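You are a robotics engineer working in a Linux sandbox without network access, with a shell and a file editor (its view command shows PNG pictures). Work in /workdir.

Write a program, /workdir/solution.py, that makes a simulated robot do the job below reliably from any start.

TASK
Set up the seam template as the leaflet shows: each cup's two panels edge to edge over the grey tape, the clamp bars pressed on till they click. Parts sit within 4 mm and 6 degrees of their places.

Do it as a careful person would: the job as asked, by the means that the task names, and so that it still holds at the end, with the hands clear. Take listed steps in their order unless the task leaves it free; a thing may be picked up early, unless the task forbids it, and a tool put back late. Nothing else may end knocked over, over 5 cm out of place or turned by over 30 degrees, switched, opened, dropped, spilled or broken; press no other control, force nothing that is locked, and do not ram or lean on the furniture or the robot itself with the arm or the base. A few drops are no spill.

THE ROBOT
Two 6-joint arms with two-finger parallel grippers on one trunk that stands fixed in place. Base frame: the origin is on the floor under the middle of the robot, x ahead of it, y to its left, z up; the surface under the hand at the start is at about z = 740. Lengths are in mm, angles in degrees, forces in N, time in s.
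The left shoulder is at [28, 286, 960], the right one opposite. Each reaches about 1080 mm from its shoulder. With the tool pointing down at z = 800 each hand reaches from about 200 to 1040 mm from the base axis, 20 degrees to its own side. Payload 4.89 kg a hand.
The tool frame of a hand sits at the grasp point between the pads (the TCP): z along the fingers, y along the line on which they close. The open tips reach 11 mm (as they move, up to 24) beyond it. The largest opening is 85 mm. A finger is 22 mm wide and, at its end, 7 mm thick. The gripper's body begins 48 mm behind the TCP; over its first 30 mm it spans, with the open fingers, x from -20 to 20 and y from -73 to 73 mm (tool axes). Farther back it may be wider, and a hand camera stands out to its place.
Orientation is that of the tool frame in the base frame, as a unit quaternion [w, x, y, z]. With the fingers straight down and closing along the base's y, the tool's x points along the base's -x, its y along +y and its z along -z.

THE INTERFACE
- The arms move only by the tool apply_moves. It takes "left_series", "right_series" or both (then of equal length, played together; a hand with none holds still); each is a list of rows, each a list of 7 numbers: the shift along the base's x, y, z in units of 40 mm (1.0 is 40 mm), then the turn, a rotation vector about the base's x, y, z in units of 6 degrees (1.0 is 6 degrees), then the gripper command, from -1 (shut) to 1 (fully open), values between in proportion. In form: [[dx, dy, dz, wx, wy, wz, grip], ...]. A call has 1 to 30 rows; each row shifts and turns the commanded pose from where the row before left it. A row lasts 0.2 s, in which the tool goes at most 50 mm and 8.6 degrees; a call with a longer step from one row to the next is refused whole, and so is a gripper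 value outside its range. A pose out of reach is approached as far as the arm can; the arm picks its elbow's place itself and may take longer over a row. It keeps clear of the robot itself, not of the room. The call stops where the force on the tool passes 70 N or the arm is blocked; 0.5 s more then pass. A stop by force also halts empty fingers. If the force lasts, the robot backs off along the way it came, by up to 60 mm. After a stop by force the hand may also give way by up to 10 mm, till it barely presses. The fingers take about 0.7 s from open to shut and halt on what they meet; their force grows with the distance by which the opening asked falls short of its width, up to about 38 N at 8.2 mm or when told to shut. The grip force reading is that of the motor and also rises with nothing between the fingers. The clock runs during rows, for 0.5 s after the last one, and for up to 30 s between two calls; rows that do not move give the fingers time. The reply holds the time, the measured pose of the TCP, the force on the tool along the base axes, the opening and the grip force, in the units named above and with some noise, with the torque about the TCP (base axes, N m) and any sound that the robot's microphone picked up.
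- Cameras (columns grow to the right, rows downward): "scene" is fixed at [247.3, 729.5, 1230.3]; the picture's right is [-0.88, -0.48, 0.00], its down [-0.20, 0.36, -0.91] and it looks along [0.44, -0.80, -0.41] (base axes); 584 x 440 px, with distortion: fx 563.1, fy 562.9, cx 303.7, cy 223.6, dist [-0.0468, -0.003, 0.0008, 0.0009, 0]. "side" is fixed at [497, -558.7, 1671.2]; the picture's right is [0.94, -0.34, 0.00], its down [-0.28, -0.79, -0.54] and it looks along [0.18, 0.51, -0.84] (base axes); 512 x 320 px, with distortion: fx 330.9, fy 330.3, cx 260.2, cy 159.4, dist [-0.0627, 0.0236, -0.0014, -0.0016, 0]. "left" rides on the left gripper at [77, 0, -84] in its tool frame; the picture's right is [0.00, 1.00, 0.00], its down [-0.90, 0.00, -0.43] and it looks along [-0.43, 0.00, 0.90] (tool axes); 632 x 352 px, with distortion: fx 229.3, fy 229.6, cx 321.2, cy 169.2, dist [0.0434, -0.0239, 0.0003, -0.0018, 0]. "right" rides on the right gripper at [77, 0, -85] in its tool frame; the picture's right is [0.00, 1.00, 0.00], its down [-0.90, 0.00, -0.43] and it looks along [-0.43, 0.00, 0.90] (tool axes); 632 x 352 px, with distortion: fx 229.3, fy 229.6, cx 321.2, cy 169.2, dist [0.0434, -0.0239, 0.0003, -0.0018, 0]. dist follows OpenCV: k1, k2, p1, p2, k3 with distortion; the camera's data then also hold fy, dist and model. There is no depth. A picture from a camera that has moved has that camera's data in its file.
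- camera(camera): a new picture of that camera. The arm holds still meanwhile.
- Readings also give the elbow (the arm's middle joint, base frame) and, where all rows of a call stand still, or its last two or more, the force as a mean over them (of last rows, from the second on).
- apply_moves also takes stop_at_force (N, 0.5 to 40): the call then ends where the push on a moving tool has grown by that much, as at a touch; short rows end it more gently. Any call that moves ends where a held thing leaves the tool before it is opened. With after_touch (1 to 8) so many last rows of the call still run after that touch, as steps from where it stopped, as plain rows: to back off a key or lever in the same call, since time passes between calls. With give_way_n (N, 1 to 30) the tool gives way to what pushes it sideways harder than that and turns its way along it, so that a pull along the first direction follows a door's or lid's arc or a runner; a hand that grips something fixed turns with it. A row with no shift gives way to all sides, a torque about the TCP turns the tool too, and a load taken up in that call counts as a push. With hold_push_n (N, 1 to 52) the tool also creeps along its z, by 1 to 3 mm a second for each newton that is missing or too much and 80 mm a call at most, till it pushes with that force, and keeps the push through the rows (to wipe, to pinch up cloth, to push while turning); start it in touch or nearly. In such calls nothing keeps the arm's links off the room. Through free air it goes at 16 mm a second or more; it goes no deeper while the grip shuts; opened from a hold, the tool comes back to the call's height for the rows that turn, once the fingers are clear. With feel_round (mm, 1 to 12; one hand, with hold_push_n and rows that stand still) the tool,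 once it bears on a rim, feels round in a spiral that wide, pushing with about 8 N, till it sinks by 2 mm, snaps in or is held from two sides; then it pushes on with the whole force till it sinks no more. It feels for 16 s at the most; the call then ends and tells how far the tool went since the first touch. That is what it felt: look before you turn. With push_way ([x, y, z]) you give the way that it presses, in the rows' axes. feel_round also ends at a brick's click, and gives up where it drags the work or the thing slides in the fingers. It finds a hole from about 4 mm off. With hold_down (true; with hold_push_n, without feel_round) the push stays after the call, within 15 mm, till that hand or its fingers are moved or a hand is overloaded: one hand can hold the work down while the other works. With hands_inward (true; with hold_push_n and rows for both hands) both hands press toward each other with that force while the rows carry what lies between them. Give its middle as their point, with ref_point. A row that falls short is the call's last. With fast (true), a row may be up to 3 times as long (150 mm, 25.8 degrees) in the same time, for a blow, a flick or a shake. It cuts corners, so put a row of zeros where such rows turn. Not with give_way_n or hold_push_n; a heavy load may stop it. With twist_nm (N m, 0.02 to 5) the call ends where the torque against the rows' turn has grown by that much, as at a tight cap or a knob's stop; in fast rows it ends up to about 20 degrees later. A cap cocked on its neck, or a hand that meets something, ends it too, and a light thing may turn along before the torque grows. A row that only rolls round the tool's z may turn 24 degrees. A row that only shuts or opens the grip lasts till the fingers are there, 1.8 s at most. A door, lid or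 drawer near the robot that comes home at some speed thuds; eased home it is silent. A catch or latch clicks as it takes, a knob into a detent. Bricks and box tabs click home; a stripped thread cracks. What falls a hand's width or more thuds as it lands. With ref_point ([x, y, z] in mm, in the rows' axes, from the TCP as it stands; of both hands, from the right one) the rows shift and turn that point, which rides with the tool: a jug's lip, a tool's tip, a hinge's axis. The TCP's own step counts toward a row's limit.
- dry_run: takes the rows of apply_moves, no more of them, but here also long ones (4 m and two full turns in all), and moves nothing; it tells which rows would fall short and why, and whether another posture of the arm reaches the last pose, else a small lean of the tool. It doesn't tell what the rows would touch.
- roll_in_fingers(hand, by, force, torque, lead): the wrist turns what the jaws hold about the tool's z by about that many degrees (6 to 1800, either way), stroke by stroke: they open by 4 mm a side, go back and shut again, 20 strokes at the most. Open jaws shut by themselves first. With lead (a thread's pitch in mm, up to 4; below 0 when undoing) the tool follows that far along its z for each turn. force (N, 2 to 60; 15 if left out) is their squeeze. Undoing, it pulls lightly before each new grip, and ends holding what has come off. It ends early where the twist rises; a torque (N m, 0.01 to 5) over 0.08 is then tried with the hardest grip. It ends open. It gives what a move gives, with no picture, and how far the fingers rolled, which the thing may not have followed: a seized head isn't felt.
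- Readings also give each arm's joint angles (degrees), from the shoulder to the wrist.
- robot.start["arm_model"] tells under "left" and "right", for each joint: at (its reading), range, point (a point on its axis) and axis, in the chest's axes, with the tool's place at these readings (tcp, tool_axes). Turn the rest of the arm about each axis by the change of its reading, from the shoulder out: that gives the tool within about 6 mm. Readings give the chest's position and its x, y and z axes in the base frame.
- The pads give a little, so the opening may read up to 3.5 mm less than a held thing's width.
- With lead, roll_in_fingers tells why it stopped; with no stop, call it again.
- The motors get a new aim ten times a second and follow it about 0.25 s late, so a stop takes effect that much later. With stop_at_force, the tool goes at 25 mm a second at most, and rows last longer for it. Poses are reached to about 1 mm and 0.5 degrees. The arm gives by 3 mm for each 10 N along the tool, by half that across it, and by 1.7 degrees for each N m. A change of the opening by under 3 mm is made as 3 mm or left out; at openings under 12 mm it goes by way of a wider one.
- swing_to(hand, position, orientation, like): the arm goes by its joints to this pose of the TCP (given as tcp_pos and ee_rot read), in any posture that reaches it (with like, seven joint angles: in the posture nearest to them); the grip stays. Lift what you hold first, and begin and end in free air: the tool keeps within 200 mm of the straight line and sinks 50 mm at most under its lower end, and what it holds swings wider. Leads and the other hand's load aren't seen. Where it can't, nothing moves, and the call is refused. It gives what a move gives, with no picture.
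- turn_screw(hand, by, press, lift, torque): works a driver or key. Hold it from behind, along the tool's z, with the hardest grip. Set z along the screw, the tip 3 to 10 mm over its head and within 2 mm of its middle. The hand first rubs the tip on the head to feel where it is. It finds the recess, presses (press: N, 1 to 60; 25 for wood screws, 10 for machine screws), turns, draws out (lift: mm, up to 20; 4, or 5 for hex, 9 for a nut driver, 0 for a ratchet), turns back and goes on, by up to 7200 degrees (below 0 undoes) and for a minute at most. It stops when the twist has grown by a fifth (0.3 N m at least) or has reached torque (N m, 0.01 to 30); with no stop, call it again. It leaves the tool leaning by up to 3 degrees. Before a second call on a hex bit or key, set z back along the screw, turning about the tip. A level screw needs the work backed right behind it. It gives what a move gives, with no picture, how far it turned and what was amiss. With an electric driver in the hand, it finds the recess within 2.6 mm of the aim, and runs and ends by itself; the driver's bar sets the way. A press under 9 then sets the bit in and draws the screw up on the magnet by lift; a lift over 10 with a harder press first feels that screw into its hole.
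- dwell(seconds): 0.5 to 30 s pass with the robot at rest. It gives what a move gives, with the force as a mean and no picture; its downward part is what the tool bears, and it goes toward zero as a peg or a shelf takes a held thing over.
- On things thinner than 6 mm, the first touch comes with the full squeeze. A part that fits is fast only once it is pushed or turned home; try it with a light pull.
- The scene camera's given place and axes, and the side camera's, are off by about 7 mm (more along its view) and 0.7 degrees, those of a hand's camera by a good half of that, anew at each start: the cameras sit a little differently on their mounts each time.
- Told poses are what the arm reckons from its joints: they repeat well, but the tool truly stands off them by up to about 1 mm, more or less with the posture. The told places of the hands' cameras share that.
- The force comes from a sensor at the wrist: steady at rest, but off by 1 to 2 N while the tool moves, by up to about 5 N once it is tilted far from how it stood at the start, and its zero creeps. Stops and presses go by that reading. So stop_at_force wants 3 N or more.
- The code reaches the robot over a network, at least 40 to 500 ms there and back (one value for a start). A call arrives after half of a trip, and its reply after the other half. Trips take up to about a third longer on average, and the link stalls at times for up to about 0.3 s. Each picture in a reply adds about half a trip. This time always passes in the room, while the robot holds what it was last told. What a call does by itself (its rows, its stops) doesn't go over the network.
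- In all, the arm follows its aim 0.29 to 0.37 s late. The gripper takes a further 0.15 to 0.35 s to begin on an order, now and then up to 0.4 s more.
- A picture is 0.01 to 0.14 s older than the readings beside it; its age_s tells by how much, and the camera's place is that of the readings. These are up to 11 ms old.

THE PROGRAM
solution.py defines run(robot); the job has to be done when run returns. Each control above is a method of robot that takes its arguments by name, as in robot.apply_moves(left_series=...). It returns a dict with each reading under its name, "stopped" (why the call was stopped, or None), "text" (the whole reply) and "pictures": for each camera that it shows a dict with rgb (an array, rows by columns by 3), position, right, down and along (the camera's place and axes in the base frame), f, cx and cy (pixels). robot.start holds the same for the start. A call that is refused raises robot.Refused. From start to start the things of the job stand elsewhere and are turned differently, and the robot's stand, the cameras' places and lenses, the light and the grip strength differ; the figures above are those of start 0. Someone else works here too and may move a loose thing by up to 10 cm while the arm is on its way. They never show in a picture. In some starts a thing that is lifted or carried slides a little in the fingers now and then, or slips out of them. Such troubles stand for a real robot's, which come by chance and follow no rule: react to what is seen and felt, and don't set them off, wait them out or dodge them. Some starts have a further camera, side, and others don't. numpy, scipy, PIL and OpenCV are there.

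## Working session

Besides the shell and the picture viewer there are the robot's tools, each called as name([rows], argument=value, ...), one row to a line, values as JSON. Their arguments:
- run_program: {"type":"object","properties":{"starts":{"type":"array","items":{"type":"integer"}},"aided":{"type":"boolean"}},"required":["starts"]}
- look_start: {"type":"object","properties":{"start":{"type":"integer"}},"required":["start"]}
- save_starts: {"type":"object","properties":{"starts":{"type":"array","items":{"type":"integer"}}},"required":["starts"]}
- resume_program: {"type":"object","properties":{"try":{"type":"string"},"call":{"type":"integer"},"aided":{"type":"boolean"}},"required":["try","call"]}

Start 0 reads:
t: 0.0
left_tcp_pos: [534.8, 167.8, 1028.2]
left_ee_rot: [0.0, 0.0, 1.0, 0.0]
left_ft_force: [0.0, 0.0, 0.0]
left_torque: [0.0, 0.0, 0.0]
left_finger_gap: 85.1
left_gripper_force: 0.1
left_joint angles: [13.6, 6.1, 0.0, 100.5, 106.7, 90.0, 13.6]
left_elbow: [102.0, 403.0, 1382.9]
right_tcp_pos: [504.7, -328.2, 1002.4]
right_ee_rot: [-0.001, -0.001, 1.0, 0.0]
right_ft_force: [0.0, 0.0, 0.0]
right_torque: [0.0, 0.0, 0.0]
right_finger_gap: 85.1
right_gripper_force: 0.1
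right_joint angles: [-5.5, -4.4, 0.0, 115.2, 110.8, 90.0, -5.6]
right_elbow: [28.1, -409.9, 1384.0]
chest position: [-0.0, -0.1, 960.2]
chest axes: [[1.0, 0.0004, 0.0], [-0.0004, 1.0, 0.0], [0.0, 0.0, 1.0]]
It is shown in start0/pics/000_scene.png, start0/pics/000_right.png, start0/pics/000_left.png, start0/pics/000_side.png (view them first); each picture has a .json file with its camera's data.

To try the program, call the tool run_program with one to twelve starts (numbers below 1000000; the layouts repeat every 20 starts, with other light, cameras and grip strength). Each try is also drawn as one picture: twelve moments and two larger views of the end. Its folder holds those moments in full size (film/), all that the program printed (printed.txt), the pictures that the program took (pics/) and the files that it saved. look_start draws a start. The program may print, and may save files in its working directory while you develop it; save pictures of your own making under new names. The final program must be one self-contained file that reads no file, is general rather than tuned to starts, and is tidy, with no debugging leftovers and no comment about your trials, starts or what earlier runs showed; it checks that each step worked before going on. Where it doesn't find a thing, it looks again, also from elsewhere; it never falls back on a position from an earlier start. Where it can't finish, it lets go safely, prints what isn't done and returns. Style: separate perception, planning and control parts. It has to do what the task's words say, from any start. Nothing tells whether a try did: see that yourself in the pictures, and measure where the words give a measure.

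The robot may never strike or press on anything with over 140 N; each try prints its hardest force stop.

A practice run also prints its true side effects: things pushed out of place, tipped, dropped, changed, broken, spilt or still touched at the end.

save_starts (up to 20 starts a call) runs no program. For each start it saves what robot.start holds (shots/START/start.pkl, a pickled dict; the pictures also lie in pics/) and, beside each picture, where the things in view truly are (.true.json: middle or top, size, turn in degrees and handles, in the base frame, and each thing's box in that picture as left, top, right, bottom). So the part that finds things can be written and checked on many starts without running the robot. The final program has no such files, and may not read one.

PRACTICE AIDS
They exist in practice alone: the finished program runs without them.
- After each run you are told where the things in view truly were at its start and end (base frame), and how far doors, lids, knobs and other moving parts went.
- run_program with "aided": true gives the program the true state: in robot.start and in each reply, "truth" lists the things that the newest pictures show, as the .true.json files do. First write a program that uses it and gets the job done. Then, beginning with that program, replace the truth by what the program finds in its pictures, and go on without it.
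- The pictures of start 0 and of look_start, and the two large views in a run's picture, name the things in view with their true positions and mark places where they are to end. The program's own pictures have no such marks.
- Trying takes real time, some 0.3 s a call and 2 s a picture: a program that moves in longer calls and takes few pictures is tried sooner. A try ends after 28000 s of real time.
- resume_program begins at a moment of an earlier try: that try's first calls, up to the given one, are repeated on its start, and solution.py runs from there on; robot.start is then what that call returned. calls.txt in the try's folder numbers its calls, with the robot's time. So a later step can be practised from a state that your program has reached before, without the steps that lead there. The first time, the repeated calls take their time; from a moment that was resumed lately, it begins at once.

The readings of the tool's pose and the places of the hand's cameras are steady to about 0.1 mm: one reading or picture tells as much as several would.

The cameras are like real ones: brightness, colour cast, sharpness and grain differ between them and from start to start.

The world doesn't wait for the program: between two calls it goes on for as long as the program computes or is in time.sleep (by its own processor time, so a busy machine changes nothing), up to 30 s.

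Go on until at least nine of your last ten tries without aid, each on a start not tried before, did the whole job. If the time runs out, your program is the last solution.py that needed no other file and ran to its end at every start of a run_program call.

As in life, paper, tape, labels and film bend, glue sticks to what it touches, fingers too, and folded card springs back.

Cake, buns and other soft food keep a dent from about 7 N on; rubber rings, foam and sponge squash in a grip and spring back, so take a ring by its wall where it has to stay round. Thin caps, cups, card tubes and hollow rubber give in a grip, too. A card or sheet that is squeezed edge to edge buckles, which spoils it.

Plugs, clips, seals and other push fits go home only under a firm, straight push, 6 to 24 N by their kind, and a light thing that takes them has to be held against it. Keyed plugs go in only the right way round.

```bash
cd /workdir; ls -laR . | head -60; cat start0/pics/*.json | head -150; nproc; python3 -V
```

```text
.:
total 16
drwxr-xr-x  4 agent agent 4096 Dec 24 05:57 .
drwxr-xr-x 22 root  root  4096 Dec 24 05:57 ..
drwxr-xr-x  2 agent agent 4096 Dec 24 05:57 pics
drwxr-xr-x  3 agent agent 4096 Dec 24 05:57 start0

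./pics:
total 8
drwxr-xr-x 2 agent agent 4096 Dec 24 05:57 .
drwxr-xr-x 4 agent agent 4096 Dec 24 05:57 ..

./start0:
total 12
drwxr-xr-x 3 agent agent 4096 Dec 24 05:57 .
drwxr-xr-x 4 agent agent 4096 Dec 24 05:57 ..
drwxr-xr-x 2 agent agent 4096 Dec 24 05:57 pics

./start0/pics:
total 1228
drwxr-xr-x 2 agent agent   4096 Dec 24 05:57 .
drwxr-xr-x 3 agent agent   4096 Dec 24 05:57 ..
-rw-r--r-- 1 agent agent    273 Jan  1  1970 000_left.json
-rw-r--r-- 1 agent agent 317380 Jan  1  1970 000_left.png
-rw-r--r-- 1 agent agent    270 Jan  1  1970 000_right.json
-rw-r--r-- 1 agent agent 260048 Jan  1  1970 000_right.png
-rw-r--r-- 1 agent agent    275 Jan  1  1970 000_scene.json
-rw-r--r-- 1 agent agent 384991 Jan  1  1970 000_scene.png
-rw-r--r-- 1 agent agent    277 Jan  1  1970 000_side.json
-rw-r--r-- 1 agent agent 264162 Jan  1  1970 000_side.png
{"position": [458.2, 167.2, 1112.4], "right": [-0.0006, 1.0, -0.0001], "down": [0.9028, 0.0006, 0.4301], "along": [0.4301, 0.0001, -0.9028], "f": 229.3, "cx": 321.2, "cy": 169.2, "fy": 229.6, "dist": [0.0434, -0.0239, 0.0003, -0.0018, 0], "model": "radial", "age_s": 0.025}{"position": [427.9, -327.2, 1087.2], "right": [-0.0011, 1.0, 0.0012], "down": [0.9033, 0.0005, 0.429], "along": [0.429, 0.0016, -0.9033], "f": 229.3, "cx": 321.2, "cy": 169.2, "fy": 229.6, "dist": [0.0434, -0.0239, 0.0003, -0.0018, 0], "model": "radial", "age_s": 0.05}{"position": [247.3, 729.5, 1230.3], "right": [-0.8778, -0.4791, 0.0], "down": [-0.1983, 0.3633, -0.9103], "along": [0.4361, -0.7991, -0.4138], "f": 563.1, "cx": 303.7, "cy": 223.6, "fy": 562.9, "dist": [-0.0468, -0.003, 0.0008, 0.0009, 0], "model": "radial", "age_s": 0.093}{"position": [497.0, -558.7, 1671.2], "right": [0.9414, -0.3372, 0.0], "down": [-0.2835, -0.7915, -0.5415], "along": [0.1826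, 0.5098, -0.8407], "f": 330.9, "cx": 260.2, "cy": 159.4, "fy": 330.3, "dist": [-0.0627, 0.0236, -0.0014, -0.0016, 0], "model": "radial", "age_s": 0.115}2
Python 3.13.15
```

View /workdir/start0/pics/000_scene.png

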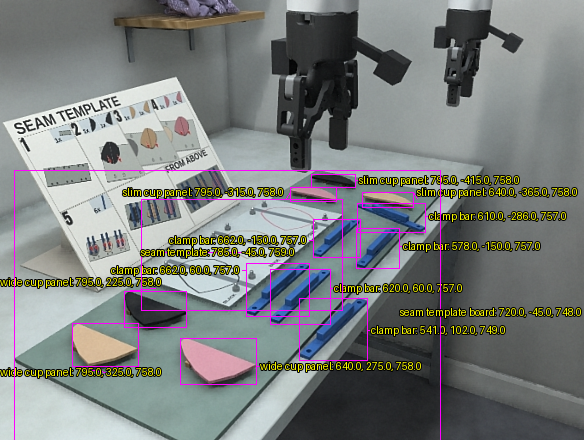

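View /workdir/start0/pics/000_right.png

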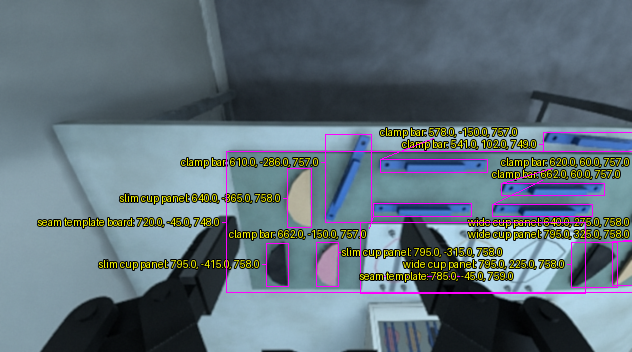

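View /workdir/start0/pics/000_left.png

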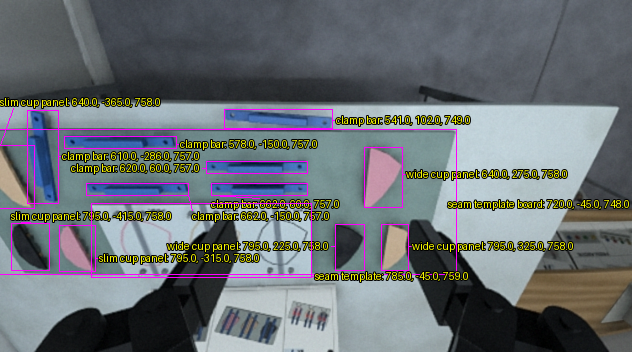

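View /workdir/start0/pics/000_side.png

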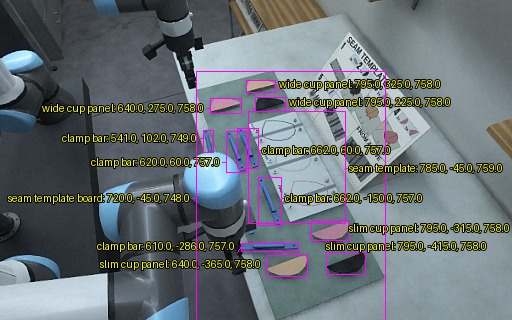

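save_starts(starts=[0,1,2,3,4,5,6,7,8,9,10,11,12,13,14,15,16,17,18,19])

```text
shots/0: start.pkl, pics/000_scene.true.json, pics/000_right.true.json, pics/000_left.true.json, pics/000_side.true.json
shots/1: start.pkl, pics/000_scene.true.json, pics/000_right.true.json, pics/000_left.true.json, pics/000_side.true.json
shots/2: start.pkl, pics/000_scene.true.json, pics/000_right.true.json, pics/000_left.true.json, pics/000_side.true.json
shots/3: start.pkl, pics/000_scene.true.json, pics/000_right.true.json, pics/000_left.true.json, pics/000_side.true.json
shots/4: start.pkl, pics/000_scene.true.json, pics/000_right.true.json, pics/000_left.true.json, pics/000_side.true.json
shots/5: start.pkl, pics/000_scene.true.json, pics/000_right.true.json, pics/000_left.true.json, pics/000_side.true.json
shots/6: start.pkl, pics/000_scene.true.json, pics/000_right.true.json, pics/000_left.true.json, pics/000_side.true.json
shots/7: start.pkl, pics/000_scene.true.json, pics/000_right.true.json, pics/000_left.true.json, pics/000_side.true.json
shots/8: start.pkl, pics/000_scene.true.json, pics/000_right.true.json, pics/000_left.true.json, pics/000_side.true.json
shots/9: start.pkl, pics/000_scene.true.json, pics/000_right.true.json, pics/000_left.true.json, pics/000_side.true.json
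shots/10: start.pkl, pics/000_scene.true.json, pics/000_right.true.json, pics/000_left.true.json, pics/000_side.true.json
shots/11: start.pkl, pics/000_scene.true.json, pics/000_right.true.json, pics/000_left.true.json, pics/000_side.true.json
shots/12: start.pkl, pics/000_scene.true.json, pics/000_right.true.json, pics/000_left.true.json, pics/000_side.true.json
shots/13: start.pkl, pics/000_scene.true.json, pics/000_right.true.json, pics/000_left.true.json, pics/000_side.true.json
shots/14: start.pkl, pics/000_scene.true.json, pics/000_right.true.json, pics/000_left.true.json, pics/000_side.true.json
shots/15: start.pkl, pics/000_scene.true.json, pics/000_right.true.json, pics/000_left.true.json, pics/000_side.true.json
shots/16: start.pkl, pics/000_scene.true.json, pics/000_right.true.json, pics/000_left.true.json, pics/000_side.true.json
shots/17: start.pkl, pics/000_scene.true.json, pics/000_right.true.json, pics/000_left.true.json, pics/000_side.true.json
shots/18: start.pkl, pics/000_scene.true.json, pics/000_right.true.json, pics/000_left.true.json, pics/000_side.true.json
shots/19: start.pkl, pics/000_scene.true.json, pics/000_right.true.json, pics/000_left.true.json, pics/000_side.true.json
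```

look_start(start=1)

```text
t: 0.0
left_tcp_pos: [662.8, 318.4, 1093.9]
left_ee_rot: [0.0, 0.0, 1.0, 0.0]
left_ft_force: [0.0, 0.0, 0.0]
left_torque: [0.0, 0.0, 0.0]
left_finger_gap: 85.2
left_gripper_force: 0.1
left_joint angles: [-3.1, 14.5, 0.0, 80.7, 95.2, 90.0, -3.1]
left_elbow: [166.1, 419.0, 1372.1]
right_tcp_pos: [695.5, -318.3, 1033.5]
right_ee_rot: [0.001, 0.0, 1.0, 0.0]
right_ft_force: [0.0, 0.0, 0.0]
right_torque: [0.0, 0.0, 0.0]
right_finger_gap: 85.2
right_gripper_force: 0.3
right_joint angles: [-3.0, 20.1, 0.0, 82.2, 102.4, 90.0, -3.0]
right_elbow: [206.0, -420.1, 1358.9]
chest position: [0.0, -0.2, 959.9]
chest axes: [[1.0, 0.0004, 0.0], [-0.0004, 1.0, 0.0], [0.0, 0.0, 1.0]]
pictures: runs/002_start1/pics/000_scene.png, runs/002_start1/pics/000_right.png, runs/002_start1/pics/000_left.png, runs/002_start1/pics/000_side.png
```

```bash
cd /workdir; ls shots/0 shots/0/pics; cat shots/0/pics/000_scene.true.json; echo; python3 -c "
import pickle
s=pickle.load(open('shots/0/start.pkl','rb'))
for k,v in s.items():
    if k=='pictures':
        for c,p in v.items(): print(c,{a:(b if a!='rgb' else b.shape) for a,b in p.items()})
    else: print(k,':',v)
"
```

```text
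shots/0:
pics
start.pkl

shots/0/pics:
000_left.json
000_left.png
000_left.true.json
000_right.json
000_right.png
000_right.true.json
000_scene.json
000_scene.png
000_scene.true.json
000_side.json
000_side.png
000_side.true.json
{"time_s": 0.0, "things": [{"name": "wide cup panel", "centre": [795.0, 225.0, 758.0], "size": [55.0, 116.0, 5.0], "yaw": -90.0, "tilt": 0, "foot_top_z": [756.0, 761.0], "box": [124, 291, 186, 327]}, {"name": "slim cup panel", "centre": [795.0, -415.0, 758.0], "size": [41.0, 116.0, 5.0], "yaw": -90.0, "tilt": 0, "foot_top_z": [756.0, 761.0], "box": [311, 174, 355, 187]}, {"name": "wide cup panel", "centre": [795.0, 325.0, 758.0], "size": [55.0, 116.0, 5.0], "yaw": -90.0, "tilt": 0, "foot_top_z": [756.0, 761.0], "box": [72, 323, 138, 366]}, {"name": "slim cup panel", "centre": [640.0, -365.0, 758.0], "size": [41.0, 116.0, 5.0], "yaw": -90.0, "tilt": 0, "foot_top_z": [756.0, 761.0], "box": [362, 192, 413, 207]}, {"name": "wide cup panel", "centre": [640.0, 275.0, 758.0], "size": [55.0, 116.0, 5.0], "yaw": -90.0, "tilt": 0, "foot_top_z": [756.0, 761.0], "box": [180, 338, 256, 384]}, {"name": "slim cup panel", "centre": [795.0, -315.0, 758.0], "size": [41.0, 116.0, 5.0], "yaw": -90.0, "tilt": 0, "foot_top_z": [756.0, 761.0], "box": [290, 187, 336, 201]}, {"name": "clamp bar", "centre": [662.0, 60.0, 757.0], "size": [16.0, 166.0, 19.0], "yaw": 0.0, "tilt": 0, "foot_top_z": [748.0, 767.0], "box": [246, 263, 309, 316]}, {"name": "clamp bar", "centre": [662.0, -150.0, 757.0], "size": [16.0, 166.0, 19.0], "yaw": 0.0, "tilt": 0, "foot_top_z": [748.0, 767.0], "box": [313, 219, 360, 257]}, {"name": "clamp bar", "centre": [620.0, 60.0, 757.0], "size": [16.0, 166.0, 19.0], "yaw": 0.0, "tilt": 0, "foot_top_z": [748.0, 767.0], "box": [270, 269, 330, 324]}, {"name":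 "clamp bar", "centre": [610.0, -286.0, 757.0], "size": [16.0, 166.0, 19.0], "yaw": -108.0, "tilt": 0, "foot_top_z": [748.0, 767.0], "box": [357, 203, 425, 232]}, {"name": "clamp bar", "centre": [541.0, 102.0, 749.0], "size": [16.0, 166.0, 19.0], "yaw": 176.0, "tilt": 0, "foot_top_z": [740.0, 759.0], "box": [299, 298, 367, 360]}, {"name": "clamp bar", "centre": [578.0, -150.0, 757.0], "size": [16.0, 166.0, 19.0], "yaw": 0.0, "tilt": 0, "foot_top_z": [748.0, 767.0], "box": [356, 228, 399, 268]}, {"name": "seam template board", "centre": [720.0, -45.0, 748.0], "size": [860.0, 320.0, 16.0], "yaw": -90.0, "tilt": 0, "foot_top_z": [740.0, 756.0], "box": [14, 170, 440, 456]}, {"name": "seam template", "centre": [785.0, -45.0, 759.0], "size": [390.0, 180.0, 22.0], "yaw": -90.0, "tilt": 0, "foot_top_z": [748.0, 770.0], "box": [141, 199, 342, 310]}]}
stopped : None
text : t: 0.0
left_tcp_pos: [534.8, 167.8, 1028.2]
left_ee_rot: [0.0, 0.0, 1.0, 0.0]
left_ft_force: [0.0, 0.0, 0.0]
left_torque: [0.0, 0.0, 0.0]
left_finger_gap: 85.1
left_gripper_force: 0.1
left_joint angles: [13.6, 6.1, 0.0, 100.5, 106.7, 90.0, 13.6]
left_elbow: [102.0, 403.0, 1382.9]
right_tcp_pos: [504.7, -328.2, 1002.4]
right_ee_rot: [-0.001, -0.001, 1.0, 0.0]
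right_ft_force: [0.0, 0.0, 0.0]
right_torque: [0.0, 0.0, 0.0]
right_finger_gap: 85.1
right_gripper_force: 0.1
right_joint angles: [-5.5, -4.4, 0.0, 115.2, 110.8, 90.0, -5.6]
right_elbow: [28.1, -409.9, 1384.0]
chest position: [-0.0, -0.1, 960.2]
chest axes: [[1.0, 0.0004, 0.0], [-0.0004, 1.0, 0.0], [0.0, 0.0, 1.0]]
t : 0.0
left_tcp_pos : [534.8, 167.8, 1028.2]
left_ee_rot : [0.0, 0.0, 1.0, 0.0]
left_ft_force : [0.0, 0.0, 0.0]
left_torque : [0.0, 0.0, 0.0]
left_finger_gap : 85.1
left_gripper_force : 0.1
left_joint angles : [13.6, 6.1, 0.0, 100.5, 106.7, 90.0, 13.6]
left_elbow : [102.0, 403.0, 1382.9]
right_tcp_pos : [504.7, -328.2, 1002.4]
right_ee_rot : [-0.001, -0.001, 1.0, 0.0]
right_ft_force : [0.0, 0.0, 0.0]
right_torque : [0.0, 0.0, 0.0]
right_finger_gap : 85.1
right_gripper_force : 0.1
right_joint angles : [-5.5, -4.4, 0.0, 115.2, 110.8, 90.0, -5.6]
right_elbow : [28.1, -409.9, 1384.0]
chest position : [-0.0, -0.1, 960.2]
chest axes : [[1.0, 0.0004, 0.0], [-0.0004, 1.0, 0.0], [0.0, 0.0, 1.0]]
scene {'position': array([ 247.3,  729.5, 1230.3]), 'right': array([-0.8778, -0.4791,  0.    ]), 'down': array([-0.1983,  0.3633, -0.9103]), 'along': array([ 0.4361, -0.7991, -0.4138]), 'f': 563.1, 'cx': 303.7, 'cy': 223.6, 'fy': 562.9, 'dist': array([-0.0468, -0.003 ,  0.0008,  0.0009,  0.    ]), 'model': 'radial', 'age_s': 0.093, 'rgb': (440, 584, 3)}
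right {'position': array([ 427.9, -327.2, 1087.2]), 'right': array([-0.0011,  1.    ,  0.0012]), 'down': array([9.033e-01, 5.000e-04, 4.290e-01]), 'along': array([ 0.429 ,  0.0016, -0.9033]), 'f': 229.3, 'cx': 321.2, 'cy': 169.2, 'fy': 229.6, 'dist': array([ 0.0434, -0.0239,  0.0003, -0.0018,  0.    ]), 'model': 'radial', 'age_s': 0.05, 'rgb': (352, 632, 3)}
left {'position': array([ 458.2,  167.2, 1112.4]), 'right': array([-6.e-04,  1.e+00, -1.e-04]), 'down': array([9.028e-01, 6.000e-04, 4.301e-01]), 'along': array([ 4.301e-01,  1.000e-04, -9.028e-01]), 'f': 229.3, 'cx': 321.2, 'cy': 169.2, 'fy': 229.6, 'dist': array([ 0.0434, -0.0239,  0.0003, -0.0018,  0.    ]), 'model': 'radial', 'age_s': 0.025, 'rgb': (352, 632, 3)}
side {'position': array([ 497. , -558.7, 1671.2]), 'right': array([ 0.9414, -0.3372,  0.    ]), 'down': array([-0.2835, -0.7915, -0.5415]), 'along': array([ 0.1826,  0.5098, -0.8407]), 'f': 330.9, 'cx': 260.2, 'cy': 159.4, 'fy': 330.3, 'dist': array([-0.0627,  0.0236, -0.0014, -0.0016,  0.    ]), 'model': 'radial', 'age_s': 0.115, 'rgb': (320, 512, 3)}
arm_model : {'left': {'at': [13.57, 6.11, 0.0, 100.55, 106.69, 89.97, 13.58], 'range': [[-170.0, 170.0], [-95.0, 112.0], [0.0, 0.0], [2.0, 164.0], [-66.0, 273.0], [-170.0, 170.0], [-175.0, 175.0]], 'point': [[60.0, 420.0, 0.0], [27.6, 285.8, 0.0], [27.6, 285.8, 0.0], [102.3, 402.6, 422.6], [467.4, 314.5, 310.2], [437.6, 191.0, 310.2], [534.8, 167.5, 210.3]], 'axis': [[0.0, 0.0, -1.0], [0.2346, 0.9721, 0.0], [0.0, 0.0, 0.0], [0.2346, 0.9721, 0.0], [-0.2346, -0.9721, 0.0], [0.9721, -0.2346, 0.0006], [-0.0005, 0.0007, 1.0]], 'slides': [False, False, False, False, False, False, False], 'tcp': [534.9, 167.4, 68.3], 'tool_axes': [[-1.0, -0.0002, -0.0005], [-0.0002, 1.0, -0.0007], [0.0005, -0.0007, -1.0]]}, 'right':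 {'at': [-5.53, -4.4, 0.0, 115.22, 110.76, 89.99, -5.58], 'range': [[-170.0, 170.0], [-95.0, 112.0], [0.0, 0.0], [2.0, 164.0], [-66.0, 273.0], [-170.0, 170.0], [-175.0, 175.0]], 'point': [[60.0, -420.0, 0.0], [73.3, -282.6, 0.0], [73.3, -282.6, 0.0], [28.2, -409.9, 423.7], [392.9, -445.2, 284.5], [405.2, -318.8, 284.5], [504.6, -328.4, 184.4]], 'axis': [[0.0, 0.0, 1.0], [0.0964, 0.9953, 0.0], [0.0, 0.0, 0.0], [0.0964, 0.9953, 0.0], [-0.0964, -0.9953, 0.0], [-0.9953, 0.0964, 0.001], [-0.0009, 0.0002, -1.0]], 'slides': [False, False, False, False, False, False, False], 'tcp': [504.5, -328.4, 42.3], 'tool_axes': [[-1.0, -0.0009, 0.0009], [-0.0009, 1.0, 0.0002], [-0.0009, 0.0002, -1.0]]}}
```

```bash
cd /workdir; mkdir -p tmp; python3 -c "
import cv2,pickle
s=pickle.load(open('shots/0/start.pkl','rb'))
im=s['pictures']['scene']['rgb'][:,:,::-1]
cv2.imwrite('tmp/a.png',cv2.resize(im,None,fx=2.5,fy=2.5,interpolation=cv2.INTER_CUBIC))
cv2.imwrite('tmp/b.png',cv2.resize(im[70:300,0:250],None,fx=5,fy=5,interpolation=cv2.INTER_CUBIC))
"
```

```text
(no output)
```

View /workdir/tmp/a.png

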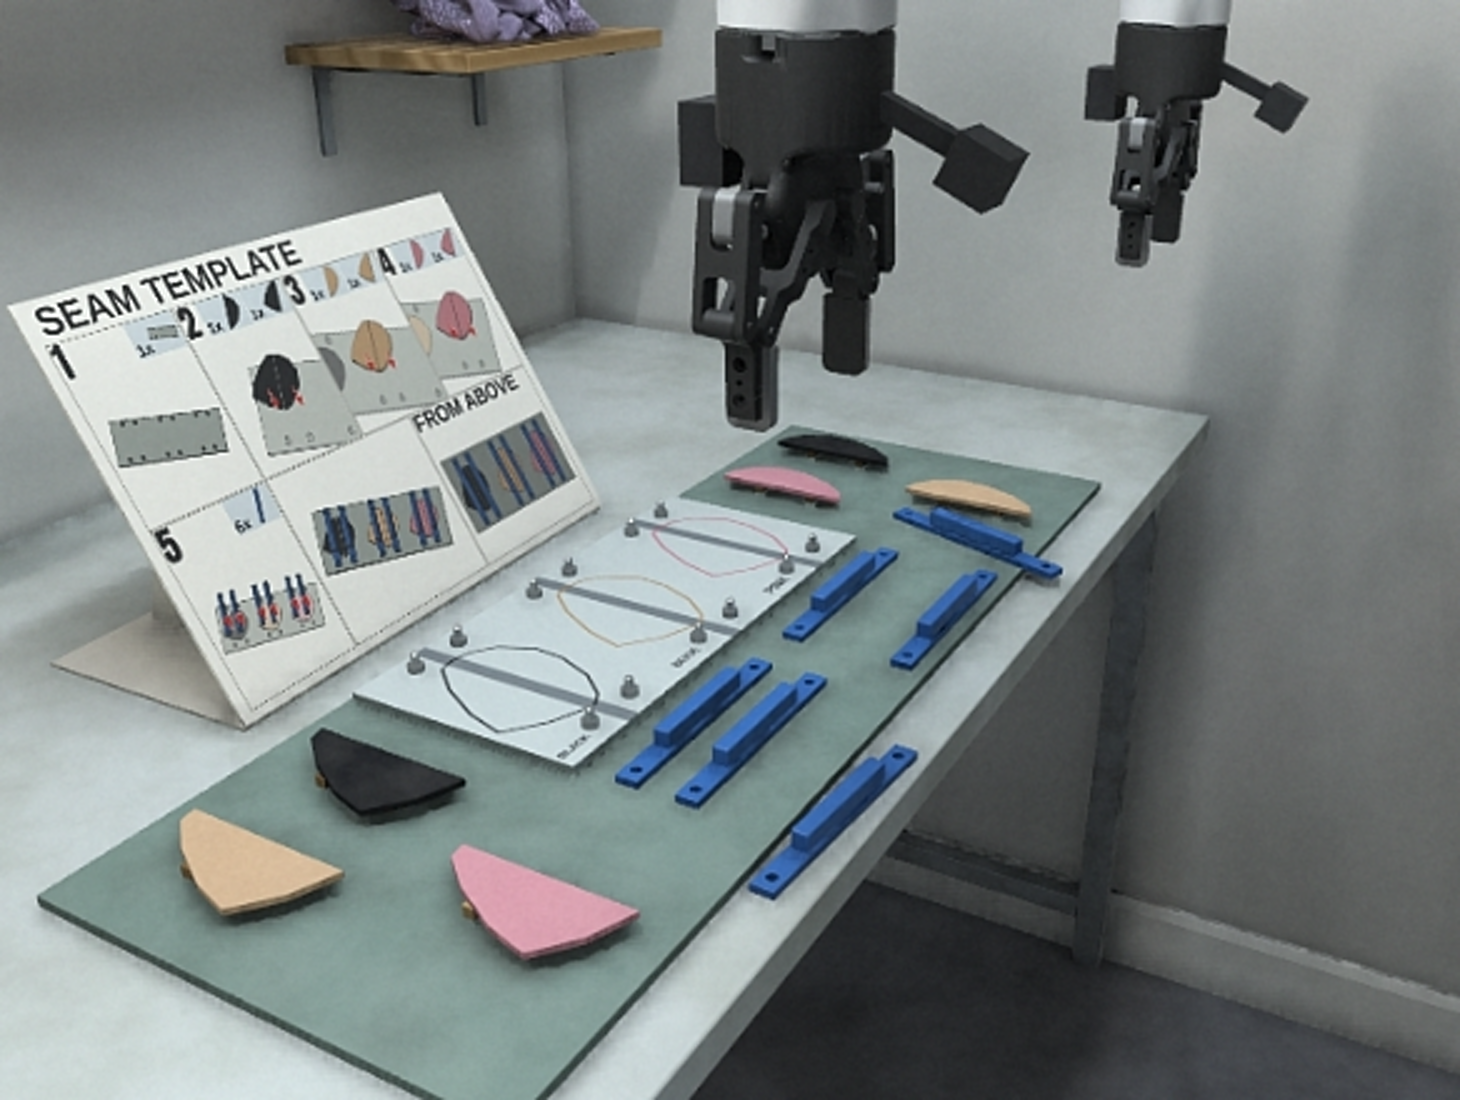

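View /workdir/tmp/b.png

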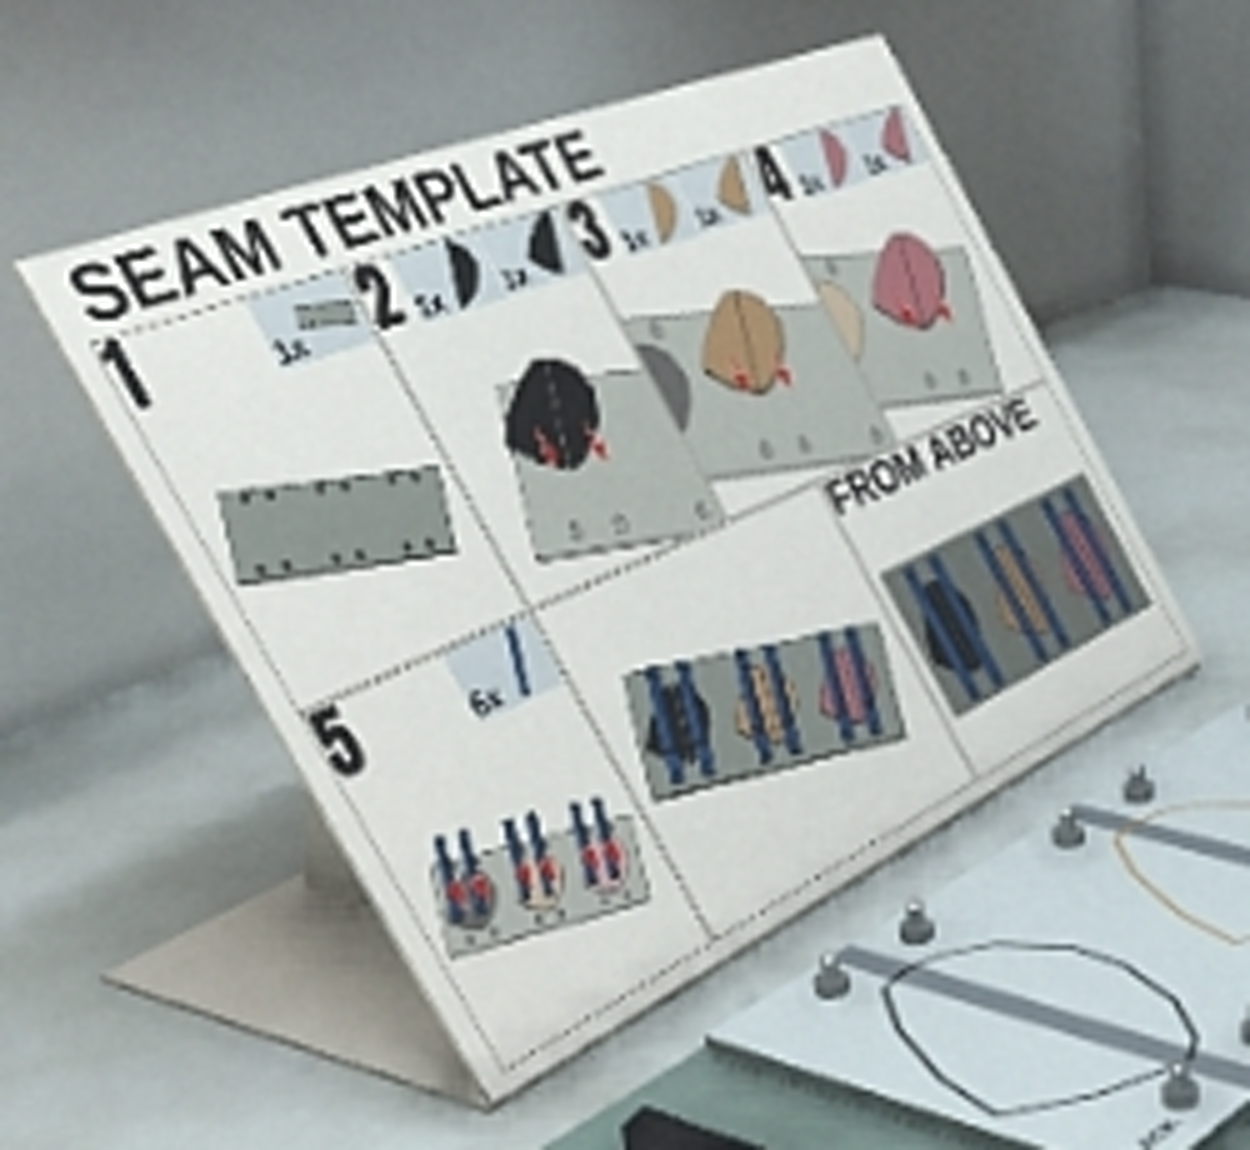

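```bash
cd /workdir; python3 -c "
import cv2,pickle,json,glob,numpy as np
for i in range(20):
    s=pickle.load(open(f'shots/{i}/start.pkl','rb'))
    print('---',i,list(s['pictures']),s['left_tcp_pos'],s['right_tcp_pos'], s['pictures']['scene']['position'], {c:(p['rgb'].shape,p['f']) for c,p in s['pictures'].items()})
    seen={}
    for f in glob.glob(f'shots/{i}/pics/*.true.json'):
        for t in json.load(open(f))['things']:
            seen[(t['name'],tuple(t['centre']))]=t
    for k,t in sorted(seen.items()): print('  ',t['name'],t['centre'],t['size'],t['yaw'],t['tilt'],t['foot_top_z'], {a:b for a,b in t.items() if a not in ('name','centre','size','yaw','tilt','foot_top_z','box')} or '')
" > tmp/layouts.txt; head -100 tmp/layouts.txt; grep -e '---' tmp/layouts.txt
```

```text
--- 0 ['scene', 'right', 'left', 'side'] [534.8, 167.8, 1028.2] [504.7, -328.2, 1002.4] [ 247.3  729.5 1230.3] {'scene': ((440, 584, 3), 563.1), 'right': ((352, 632, 3), 229.3), 'left': ((352, 632, 3), 229.3), 'side': ((320, 512, 3), 330.9)}
   clamp bar [541.0, 102.0, 749.0] [16.0, 166.0, 19.0] 176.0 0 [740.0, 759.0] 
   clamp bar [578.0, -150.0, 757.0] [16.0, 166.0, 19.0] 0.0 0 [748.0, 767.0] 
   clamp bar [610.0, -286.0, 757.0] [16.0, 166.0, 19.0] -108.0 0 [748.0, 767.0] 
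   clamp bar [620.0, 60.0, 757.0] [16.0, 166.0, 19.0] 0.0 0 [748.0, 767.0] 
   clamp bar [662.0, -150.0, 757.0] [16.0, 166.0, 19.0] 0.0 0 [748.0, 767.0] 
   clamp bar [662.0, 60.0, 757.0] [16.0, 166.0, 19.0] 0.0 0 [748.0, 767.0] 
   seam template [785.0, -45.0, 759.0] [390.0, 180.0, 22.0] -90.0 0 [748.0, 770.0] 
   seam template board [720.0, -45.0, 748.0] [860.0, 320.0, 16.0] -90.0 0 [740.0, 756.0] 
   slim cup panel [640.0, -365.0, 758.0] [41.0, 116.0, 5.0] -90.0 0 [756.0, 761.0] 
   slim cup panel [795.0, -415.0, 758.0] [41.0, 116.0, 5.0] -90.0 0 [756.0, 761.0] 
   slim cup panel [795.0, -315.0, 758.0] [41.0, 116.0, 5.0] -90.0 0 [756.0, 761.0] 
   wide cup panel [640.0, 275.0, 758.0] [55.0, 116.0, 5.0] -90.0 0 [756.0, 761.0] 
   wide cup panel [795.0, 225.0, 758.0] [55.0, 116.0, 5.0] -90.0 0 [756.0, 761.0] 
   wide cup panel [795.0, 325.0, 758.0] [55.0, 116.0, 5.0] -90.0 0 [756.0, 761.0] 
--- 1 ['scene', 'right', 'left', 'side'] [662.8, 318.4, 1093.9] [695.5, -318.3, 1033.5] [ 547.9  887.9 1114.3] {'scene': ((440, 584, 3), 564.0), 'right': ((352, 632, 3), 229.3), 'left': ((352, 632, 3), 229.3), 'side': ((320, 512, 3), 405.9)}
   clamp bar [548.0, -127.0, 755.0] [16.0, 166.0, 19.0] 171.0 15 [740.0, 769.0] 
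   clamp bar [569.0, 62.0, 757.0] [16.0, 166.0, 19.0] -166.0 0 [748.0, 767.0] 
   clamp bar [620.0, -100.0, 757.0] [16.0, 166.0, 19.0] 0.0 0 [748.0, 767.0] 
   clamp bar [620.0, 110.0, 757.0] [16.0, 166.0, 19.0] 0.0 0 [748.0, 767.0] 
   clamp bar [662.0, -100.0, 757.0] [16.0, 166.0, 19.0] 0.0 0 [748.0, 767.0] 
   clamp bar [662.0, 110.0, 757.0] [16.0, 166.0, 19.0] 0.0 0 [748.0, 767.0] 
   seam template [785.0, 5.0, 759.0] [390.0, 180.0, 22.0] -90.0 0 [748.0, 770.0] 
   seam template board [720.0, 5.0, 748.0] [860.0, 320.0, 16.0] -90.0 0 [740.0, 756.0] 
   slim cup panel [640.0, -315.0, 758.0] [41.0, 116.0, 5.0] -90.0 0 [756.0, 761.0] 
   slim cup panel [795.0, -365.0, 758.0] [41.0, 116.0, 5.0] -90.0 0 [756.0, 761.0] 
   slim cup panel [795.0, -265.0, 758.0] [41.0, 116.0, 5.0] -90.0 0 [756.0, 761.0] 
   wide cup panel [640.0, 325.0, 758.0] [55.0, 116.0, 5.0] -90.0 0 [756.0, 761.0] 
   wide cup panel [795.0, 275.0, 758.0] [55.0, 116.0, 5.0] -90.0 0 [756.0, 761.0] 
   wide cup panel [795.0, 375.0, 758.0] [55.0, 116.0, 5.0] -90.0 0 [756.0, 761.0] 
--- 2 ['scene', 'right', 'left', 'side'] [628.3, 194.2, 1019.5] [536.6, -272.8, 1015.0] [ 365.3  839.3 1180.9] {'scene': ((440, 584, 3), 574.6), 'right': ((352, 632, 3), 229.3), 'left': ((352, 632, 3), 229.3), 'side': ((320, 512, 3), 313.9)}
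   clamp bar [578.0, -100.0, 757.0] [16.0, 166.0, 19.0] 0.0 0 [748.0, 767.0] 
   clamp bar [578.0, 110.0, 757.0] [16.0, 166.0, 19.0] 0.0 0 [748.0, 767.0] 
   clamp bar [620.0, -100.0, 757.0] [16.0, 166.0, 19.0] 0.0 0 [748.0, 767.0] 
   clamp bar [620.0, 110.0, 757.0] [16.0, 166.0, 19.0] 0.0 0 [748.0, 767.0] 
   clamp bar [662.0, -100.0, 757.0] [16.0, 166.0, 19.0] 0.0 0 [748.0, 767.0] 
   clamp bar [662.0, 110.0, 757.0] [16.0, 166.0, 19.0] 0.0 0 [748.0, 767.0] 
   seam template [785.0, 5.0, 759.0] [390.0, 180.0, 22.0] -90.0 0 [748.0, 770.0] 
   seam template board [720.0, 5.0, 748.0] [860.0, 320.0, 16.0] -90.0 0 [740.0, 756.0] 
   slim cup panel [640.0, -315.0, 758.0] [41.0, 116.0, 5.0] -90.0 0 [756.0, 761.0] 
   slim cup panel [795.0, -365.0, 758.0] [41.0, 116.0, 5.0] -90.0 0 [756.0, 761.0] 
   slim cup panel [795.0, -265.0, 758.0] [41.0, 116.0, 5.0] -90.0 0 [756.0, 761.0] 
   wide cup panel [640.0, 325.0, 758.0] [55.0, 116.0, 5.0] -90.0 0 [756.0, 761.0] 
   wide cup panel [795.0, 275.0, 758.0] [55.0, 116.0, 5.0] -90.0 0 [756.0, 761.0] 
   wide cup panel [795.0, 375.0, 758.0] [55.0, 116.0, 5.0] -90.0 0 [756.0, 761.0] 
--- 3 ['scene', 'right', 'left', 'side'] [534.9, 258.8, 1001.3] [508.9, -234.9, 1015.4] [ 108.   691.1 1212.8] {'scene': ((440, 584, 3), 536.8), 'right': ((352, 632, 3), 229.3), 'left': ((352, 632, 3), 229.3), 'side': ((320, 512, 3), 304.7)}
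   clamp bar [552.0, -114.0, 755.0] [16.0, 166.0, 19.0] 9.0 18 [740.0, 770.0] 
   clamp bar [578.0, 110.0, 757.0] [16.0, 166.0, 19.0] 0.0 0 [748.0, 767.0] 
   clamp bar [620.0, -100.0, 757.0] [16.0, 166.0, 19.0] 0.0 0 [748.0, 767.0] 
   clamp bar [620.0, 110.0, 757.0] [16.0, 166.0, 19.0] 0.0 0 [748.0, 767.0] 
   clamp bar [662.0, -100.0, 757.0] [16.0, 166.0, 19.0] 0.0 0 [748.0, 767.0] 
   clamp bar [662.0, 110.0, 757.0] [16.0, 166.0, 19.0] 0.0 0 [748.0, 767.0] 
   seam template [785.0, 5.0, 759.0] [390.0, 180.0, 22.0] -90.0 0 [748.0, 770.0] 
   seam template board [720.0, 5.0, 748.0] [860.0, 320.0, 16.0] -90.0 0 [740.0, 756.0] 
   slim cup panel [640.0, -315.0, 758.0] [41.0, 116.0, 5.0] -90.0 0 [756.0, 761.0] 
   slim cup panel [795.0, -365.0, 758.0] [41.0, 116.0, 5.0] -90.0 0 [756.0, 761.0] 
   slim cup panel [795.0, -265.0, 758.0] [41.0, 116.0, 5.0] -90.0 0 [756.0, 761.0] 
   wide cup panel [640.0, 325.0, 758.0] [55.0, 116.0, 5.0] -90.0 0 [756.0, 761.0] 
   wide cup panel [795.0, 275.0, 758.0] [55.0, 116.0, 5.0] -90.0 0 [756.0, 761.0] 
   wide cup panel [795.0, 375.0, 758.0] [55.0, 116.0, 5.0] -90.0 0 [756.0, 761.0] 
--- 4 ['scene', 'right', 'left', 'side'] [505.2, 242.7, 1076.6] [526.0, -193.3, 986.6] [   2.2  689.5 1120.5] {'scene': ((440, 584, 3), 514.2), 'right': ((352, 632, 3), 229.3), 'left': ((352, 632, 3), 229.3), 'side': ((320, 512, 3), 307.8)}
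   clamp bar [478.0, -100.0, 757.0] [16.0, 166.0, 19.0] 0.0 0 [748.0, 767.0] 
   clamp bar [478.0, 110.0, 757.0] [16.0, 166.0, 19.0] 0.0 0 [748.0, 767.0] 
   clamp bar [520.0, 110.0, 757.0] [16.0, 166.0, 19.0] 0.0 0 [748.0, 767.0] 
   clamp bar [525.0, -126.0, 757.0] [16.0, 166.0, 19.0] -177.0 0 [748.0, 767.0] 
   clamp bar [562.0, -100.0, 757.0] [16.0, 166.0, 19.0] 0.0 0 [748.0, 767.0] 
   clamp bar [562.0, 110.0, 757.0] [16.0, 166.0, 19.0] 0.0 0 [748.0, 767.0] 
   seam template [685.0, 5.0, 759.0] [390.0, 180.0, 22.0] -90.0 0 [748.0, 770.0] 
   seam template board [620.0, 5.0, 748.0] [860.0, 320.0, 16.0] -90.0 0 [740.0, 756.0] 
   slim cup panel [540.0, -315.0, 758.0] [41.0, 116.0, 5.0] -90.0 0 [756.0, 761.0] 
   slim cup panel [695.0, -365.0, 758.0] [41.0, 116.0, 5.0] -90.0 0 [756.0, 761.0] 
   slim cup panel [695.0, -265.0, 758.0] [41.0, 116.0, 5.0] -90.0 0 [756.0, 761.0] 
   wide cup panel [540.0, 325.0, 758.0] [55.0, 116.0, 5.0] -90.0 0 [756.0, 761.0] 
   wide cup panel [695.0, 275.0, 758.0] [55.0, 116.0, 5.0] -90.0 0 [756.0, 761.0] 
   wide cup panel [695.0, 375.0, 758.0] [55.0, 116.0, 5.0] -90.0 0 [756.0, 761.0] 
--- 5 ['scene', 'right', 'left', 'side'] [505.0, 243.5, 1078.5] [552.1, -225.6, 1019.4] [ 162.5  695.7 1267.6] {'scene': ((440, 584, 3), 544.5), 'right': ((352, 632, 3), 229.3), 'left': ((352, 632, 3), 229.3), 'side': ((320, 512, 3), 405.9)}
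   clamp bar [578.0, 110.0, 757.0] [16.0, 166.0, 19.0] 0.0 0 [748.0, 767.0] 
   clamp bar [586.0, -74.0, 757.0] [16.0, 166.0, 19.0] 0.0 0 [748.0, 767.0] 
   clamp bar [620.0, -100.0, 757.0] [16.0, 166.0, 19.0] 0.0 0 [748.0, 767.0] 
   clamp bar [620.0, 110.0, 757.0] [16.0, 166.0, 19.0] 0.0 0 [748.0, 767.0] 
   clamp bar [655.0, 80.0, 757.0] [16.0, 166.0, 19.0] -178.0 0 [748.0, 767.0] 
   clamp bar [662.0, -100.0, 757.0] [16.0, 166.0, 19.0] 0.0 0 [748.0, 767.0] 
   seam template [785.0, 5.0, 759.0] [390.0, 180.0, 22.0] -90.0 0 [748.0, 770.0] 
   seam template board [720.0, 5.0, 748.0] [860.0, 320.0, 16.0] -90.0 0 [740.0, 756.0] 
   slim cup panel [640.0, -315.0, 758.0] [41.0, 116.0, 5.0] -90.0 0 [756.0, 761.0] 
   slim cup panel [795.0, -365.0, 758.0] [41.0, 116.0, 5.0] -90.0 0 [756.0, 761.0] 
   slim cup panel [795.0, -265.0, 758.0] [41.0, 116.0, 5.0] -90.0 0 [756.0, 761.0] 
   wide cup panel [640.0, 325.0, 758.0] [55.0, 116.0, 5.0] -90.0 0 [756.0, 761.0] 
   wide cup panel [795.0, 275.0, 758.0] [55.0, 116.0, 5.0] -90.0 0 [756.0, 761.0] 
   wide cup panel [795.0, 375.0, 758.0] [55.0, 116.0, 5.0] -90.0 0 [756.0, 761.0] 
--- 6 ['scene', 'right', 'left', 'side'] [519.3, 211.2, 1066.8] [630.2, -212.9, 1090.7] [ -75.4 1007.6 1305. ] {'scene': ((440, 584, 3), 588.5), 'right': ((352, 632, 3), 229.3), 'left': ((352, 632, 3), 229.3), 'side': ((320, 512, 3), 300.1)}
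   clamp bar [578.0, -50.0, 757.0] [16.0, 166.0, 19.0] 0.0 0 [748.0, 767.0] 
   clamp bar [578.0, 160.0, 757.0] [16.0, 166.0, 19.0] 0.0 0 [748.0, 767.0] 
   clamp bar [620.0, -50.0, 757.0] [16.0, 166.0, 19.0] 0.0 0 [748.0, 767.0] 
   clamp bar [623.0, 213.0, 757.0] [16.0, 166.0, 19.0] -174.0 0 [748.0, 767.0] 
   clamp bar [662.0, -50.0, 757.0] [16.0, 166.0, 19.0] 0.0 0 [748.0, 767.0] 
   clamp bar [662.0, 160.0, 757.0] [16.0, 166.0, 19.0] 0.0 0 [748.0, 767.0] 
   seam template [785.0, 55.0, 759.0] [390.0, 180.0, 22.0] -90.0 0 [748.0, 770.0] 
   seam template board [720.0, 55.0, 748.0] [860.0, 320.0, 16.0] -90.0 0 [740.0, 756.0] 
   slim cup panel [640.0, -265.0, 758.0] [41.0, 116.0, 5.0] -90.0 0 [756.0, 761.0] 
--- 0 ['scene', 'right', 'left', 'side'] [534.8, 167.8, 1028.2] [504.7, -328.2, 1002.4] [ 247.3  729.5 1230.3] {'scene': ((440, 584, 3), 563.1), 'right': ((352, 632, 3), 229.3), 'left': ((352, 632, 3), 229.3), 'side': ((320, 512, 3), 330.9)}
--- 1 ['scene', 'right', 'left', 'side'] [662.8, 318.4, 1093.9] [695.5, -318.3, 1033.5] [ 547.9  887.9 1114.3] {'scene': ((440, 584, 3), 564.0), 'right': ((352, 632, 3), 229.3), 'left': ((352, 632, 3), 229.3), 'side': ((320, 512, 3), 405.9)}
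--- 2 ['scene', 'right', 'left', 'side'] [628.3, 194.2, 1019.5] [536.6, -272.8, 1015.0] [ 365.3  839.3 1180.9] {'scene': ((440, 584, 3), 574.6), 'right': ((352, 632, 3), 229.3), 'left': ((352, 632, 3), 229.3), 'side': ((320, 512, 3), 313.9)}
--- 3 ['scene', 'right', 'left', 'side'] [534.9, 258.8, 1001.3] [508.9, -234.9, 1015.4] [ 108.   691.1 1212.8] {'scene': ((440, 584, 3), 536.8), 'right': ((352, 632, 3), 229.3), 'left': ((352, 632, 3), 229.3), 'side': ((320, 512, 3), 304.7)}
--- 4 ['scene', 'right', 'left', 'side'] [505.2, 242.7, 1076.6] [526.0, -193.3, 986.6] [   2.2  689.5 1120.5] {'scene': ((440, 584, 3), 514.2), 'right': ((352, 632, 3), 229.3), 'left': ((352, 632, 3), 229.3), 'side': ((320, 512, 3), 307.8)}
--- 5 ['scene', 'right', 'left', 'side'] [505.0, 243.5, 1078.5] [552.1, -225.6, 1019.4] [ 162.5  695.7 1267.6] {'scene': ((440, 584, 3), 544.5), 'right': ((352, 632, 3), 229.3), 'left': ((352, 632, 3), 229.3), 'side': ((320, 512, 3), 405.9)}
--- 6 ['scene', 'right', 'left', 'side'] [519.3, 211.2, 1066.8] [630.2, -212.9, 1090.7] [ -75.4 1007.6 1305. ] {'scene': ((440, 584, 3), 588.5), 'right': ((352, 632, 3), 229.3), 'left': ((352, 632, 3), 229.3), 'side': ((320, 512, 3), 300.1)}
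--- 7 ['scene', 'right', 'left', 'side'] [524.4, 199.2, 1068.5] [656.5, -195.8, 996.6] [ 163.4  846.9 1076.2] {'scene': ((440, 584, 3), 560.0), 'right': ((352, 632, 3), 229.3), 'left': ((352, 632, 3), 229.3), 'side': ((320, 512, 3), 391.8)}
--- 8 ['scene', 'right', 'left', 'side'] [553.5, 287.9, 1079.1] [610.5, -177.8, 988.7] [ 293.8  842.7 1204.4] {'scene': ((440, 584, 3), 564.6), 'right': ((352, 632, 3), 229.3), 'left': ((352, 632, 3), 229.3), 'side': ((320, 512, 3), 275.8)}
--- 9 ['scene', 'right', 'left', 'side'] [599.3, 193.2, 1017.5] [598.2, -329.4, 1008.5] [ 510.9  851.8 1252.5] {'scene': ((440, 584, 3), 526.7), 'right': ((352, 632, 3), 229.3), 'left': ((352, 632, 3), 229.3), 'side': ((320, 512, 3), 310.7)}
--- 10 ['scene', 'right', 'left', 'side'] [660.0, 254.7, 1028.4] [699.4, -384.4, 1010.1] [  -8.   519.8 1252.2] {'scene': ((440, 584, 3), 588.5), 'right': ((352, 632, 3), 229.3), 'left': ((352, 632, 3), 229.3), 'side': ((320, 512, 3), 300.8)}
--- 11 ['scene', 'right', 'left', 'side'] [582.0, 271.7, 989.3] [531.4, -179.0, 1001.6] [   9.6  693.1 1098.6] {'scene': ((440, 584, 3), 485.6), 'right': ((352, 632, 3), 229.3), 'left': ((352, 632, 3), 229.3), 'side': ((320, 512, 3), 300.3)}
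--- 12 ['scene', 'right', 'left', 'side'] [686.9, 410.1, 1065.3] [538.2, -157.7, 1028.4] [  18.9  716.5 1161.2] {'scene': ((440, 584, 3), 588.5), 'right': ((352, 632, 3), 229.3), 'left': ((352, 632, 3), 229.3), 'side': ((320, 512, 3), 292.4)}
--- 13 ['scene', 'right', 'left', 'side'] [711.0, 355.1, 1032.2] [529.8, -183.2, 1062.7] [ 295.9  800.2 1228.4] {'scene': ((440, 584, 3), 567.8), 'right': ((352, 632, 3), 229.3), 'left': ((352, 632, 3), 229.3), 'side': ((320, 512, 3), 301.9)}
--- 14 ['scene', 'right', 'left', 'side'] [687.7, 352.1, 1000.5] [525.4, -195.4, 996.6] [ 114.3  727.  1291.6] {'scene': ((440, 584, 3), 529.6), 'right': ((352, 632, 3), 229.3), 'left': ((352, 632, 3), 229.3), 'side': ((320, 512, 3), 405.9)}
--- 15 ['scene', 'right', 'left', 'side'] [573.5, 224.9, 1077.3] [573.3, -196.1, 1011.0] [ 210.3  749.2 1176. ] {'scene': ((440, 584, 3), 544.3), 'right': ((352, 632, 3), 229.3), 'left': ((352, 632, 3), 229.3), 'side': ((320, 512, 3), 344.0)}
--- 16 ['scene', 'right', 'left', 'side'] [701.3, 291.9, 1015.4] [577.0, -185.0, 1058.1] [  37.1  688.7 1098.8] {'scene': ((440, 584, 3), 533.4), 'right': ((352, 632, 3), 229.3), 'left': ((352, 632, 3), 229.3), 'side': ((320, 512, 3), 304.4)}
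--- 17 ['scene', 'right', 'left', 'side'] [641.8, 229.3, 1053.2] [652.9, -314.8, 1071.0] [ 250.5  740.6 1196.2] {'scene': ((440, 584, 3), 570.9), 'right': ((352, 632, 3), 229.3), 'left': ((352, 632, 3), 229.3), 'side': ((320, 512, 3), 405.9)}
--- 18 ['scene', 'right', 'left', 'side'] [617.3, 238.6, 1006.2] [527.3, -279.7, 989.5] [  54.7  676.3 1076.4] {'scene': ((440, 584, 3), 516.9), 'right': ((352, 632, 3), 229.3), 'left': ((352, 632, 3), 229.3), 'side': ((320, 512, 3), 405.9)}
--- 19 ['scene', 'right', 'left', 'side'] [587.3, 177.2, 1001.8] [667.4, -355.7, 1058.8] [ 213.   737.6 1235. ] {'scene': ((440, 584, 3), 551.9), 'right': ((352, 632, 3), 229.3), 'left': ((352, 632, 3), 229.3), 'side': ((320, 512, 3), 317.4)}
```

```bash
cd /workdir; python3 -c "
import cv2,pickle,numpy as np
for k in range(2):
    ims=[]
    for i in range(10*k,10*k+10):
        s=pickle.load(open(f'shots/{i}/start.pkl','rb'))
        im=s['pictures']['scene']['rgb'][:,:,::-1].copy()
        im=cv2.resize(im,(584,440))
        cv2.putText(im,str(i),(5,25),0,1,(0,0,255),2)
        ims.append(im)
    ims+= [ims[0]*0]*2
    cv2.imwrite(f'tmp/m{k}.png',np.vstack([np.hstack(ims[j*3:j*3+3]) for j in range(4)]))
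"
```

```text
(no output)
```

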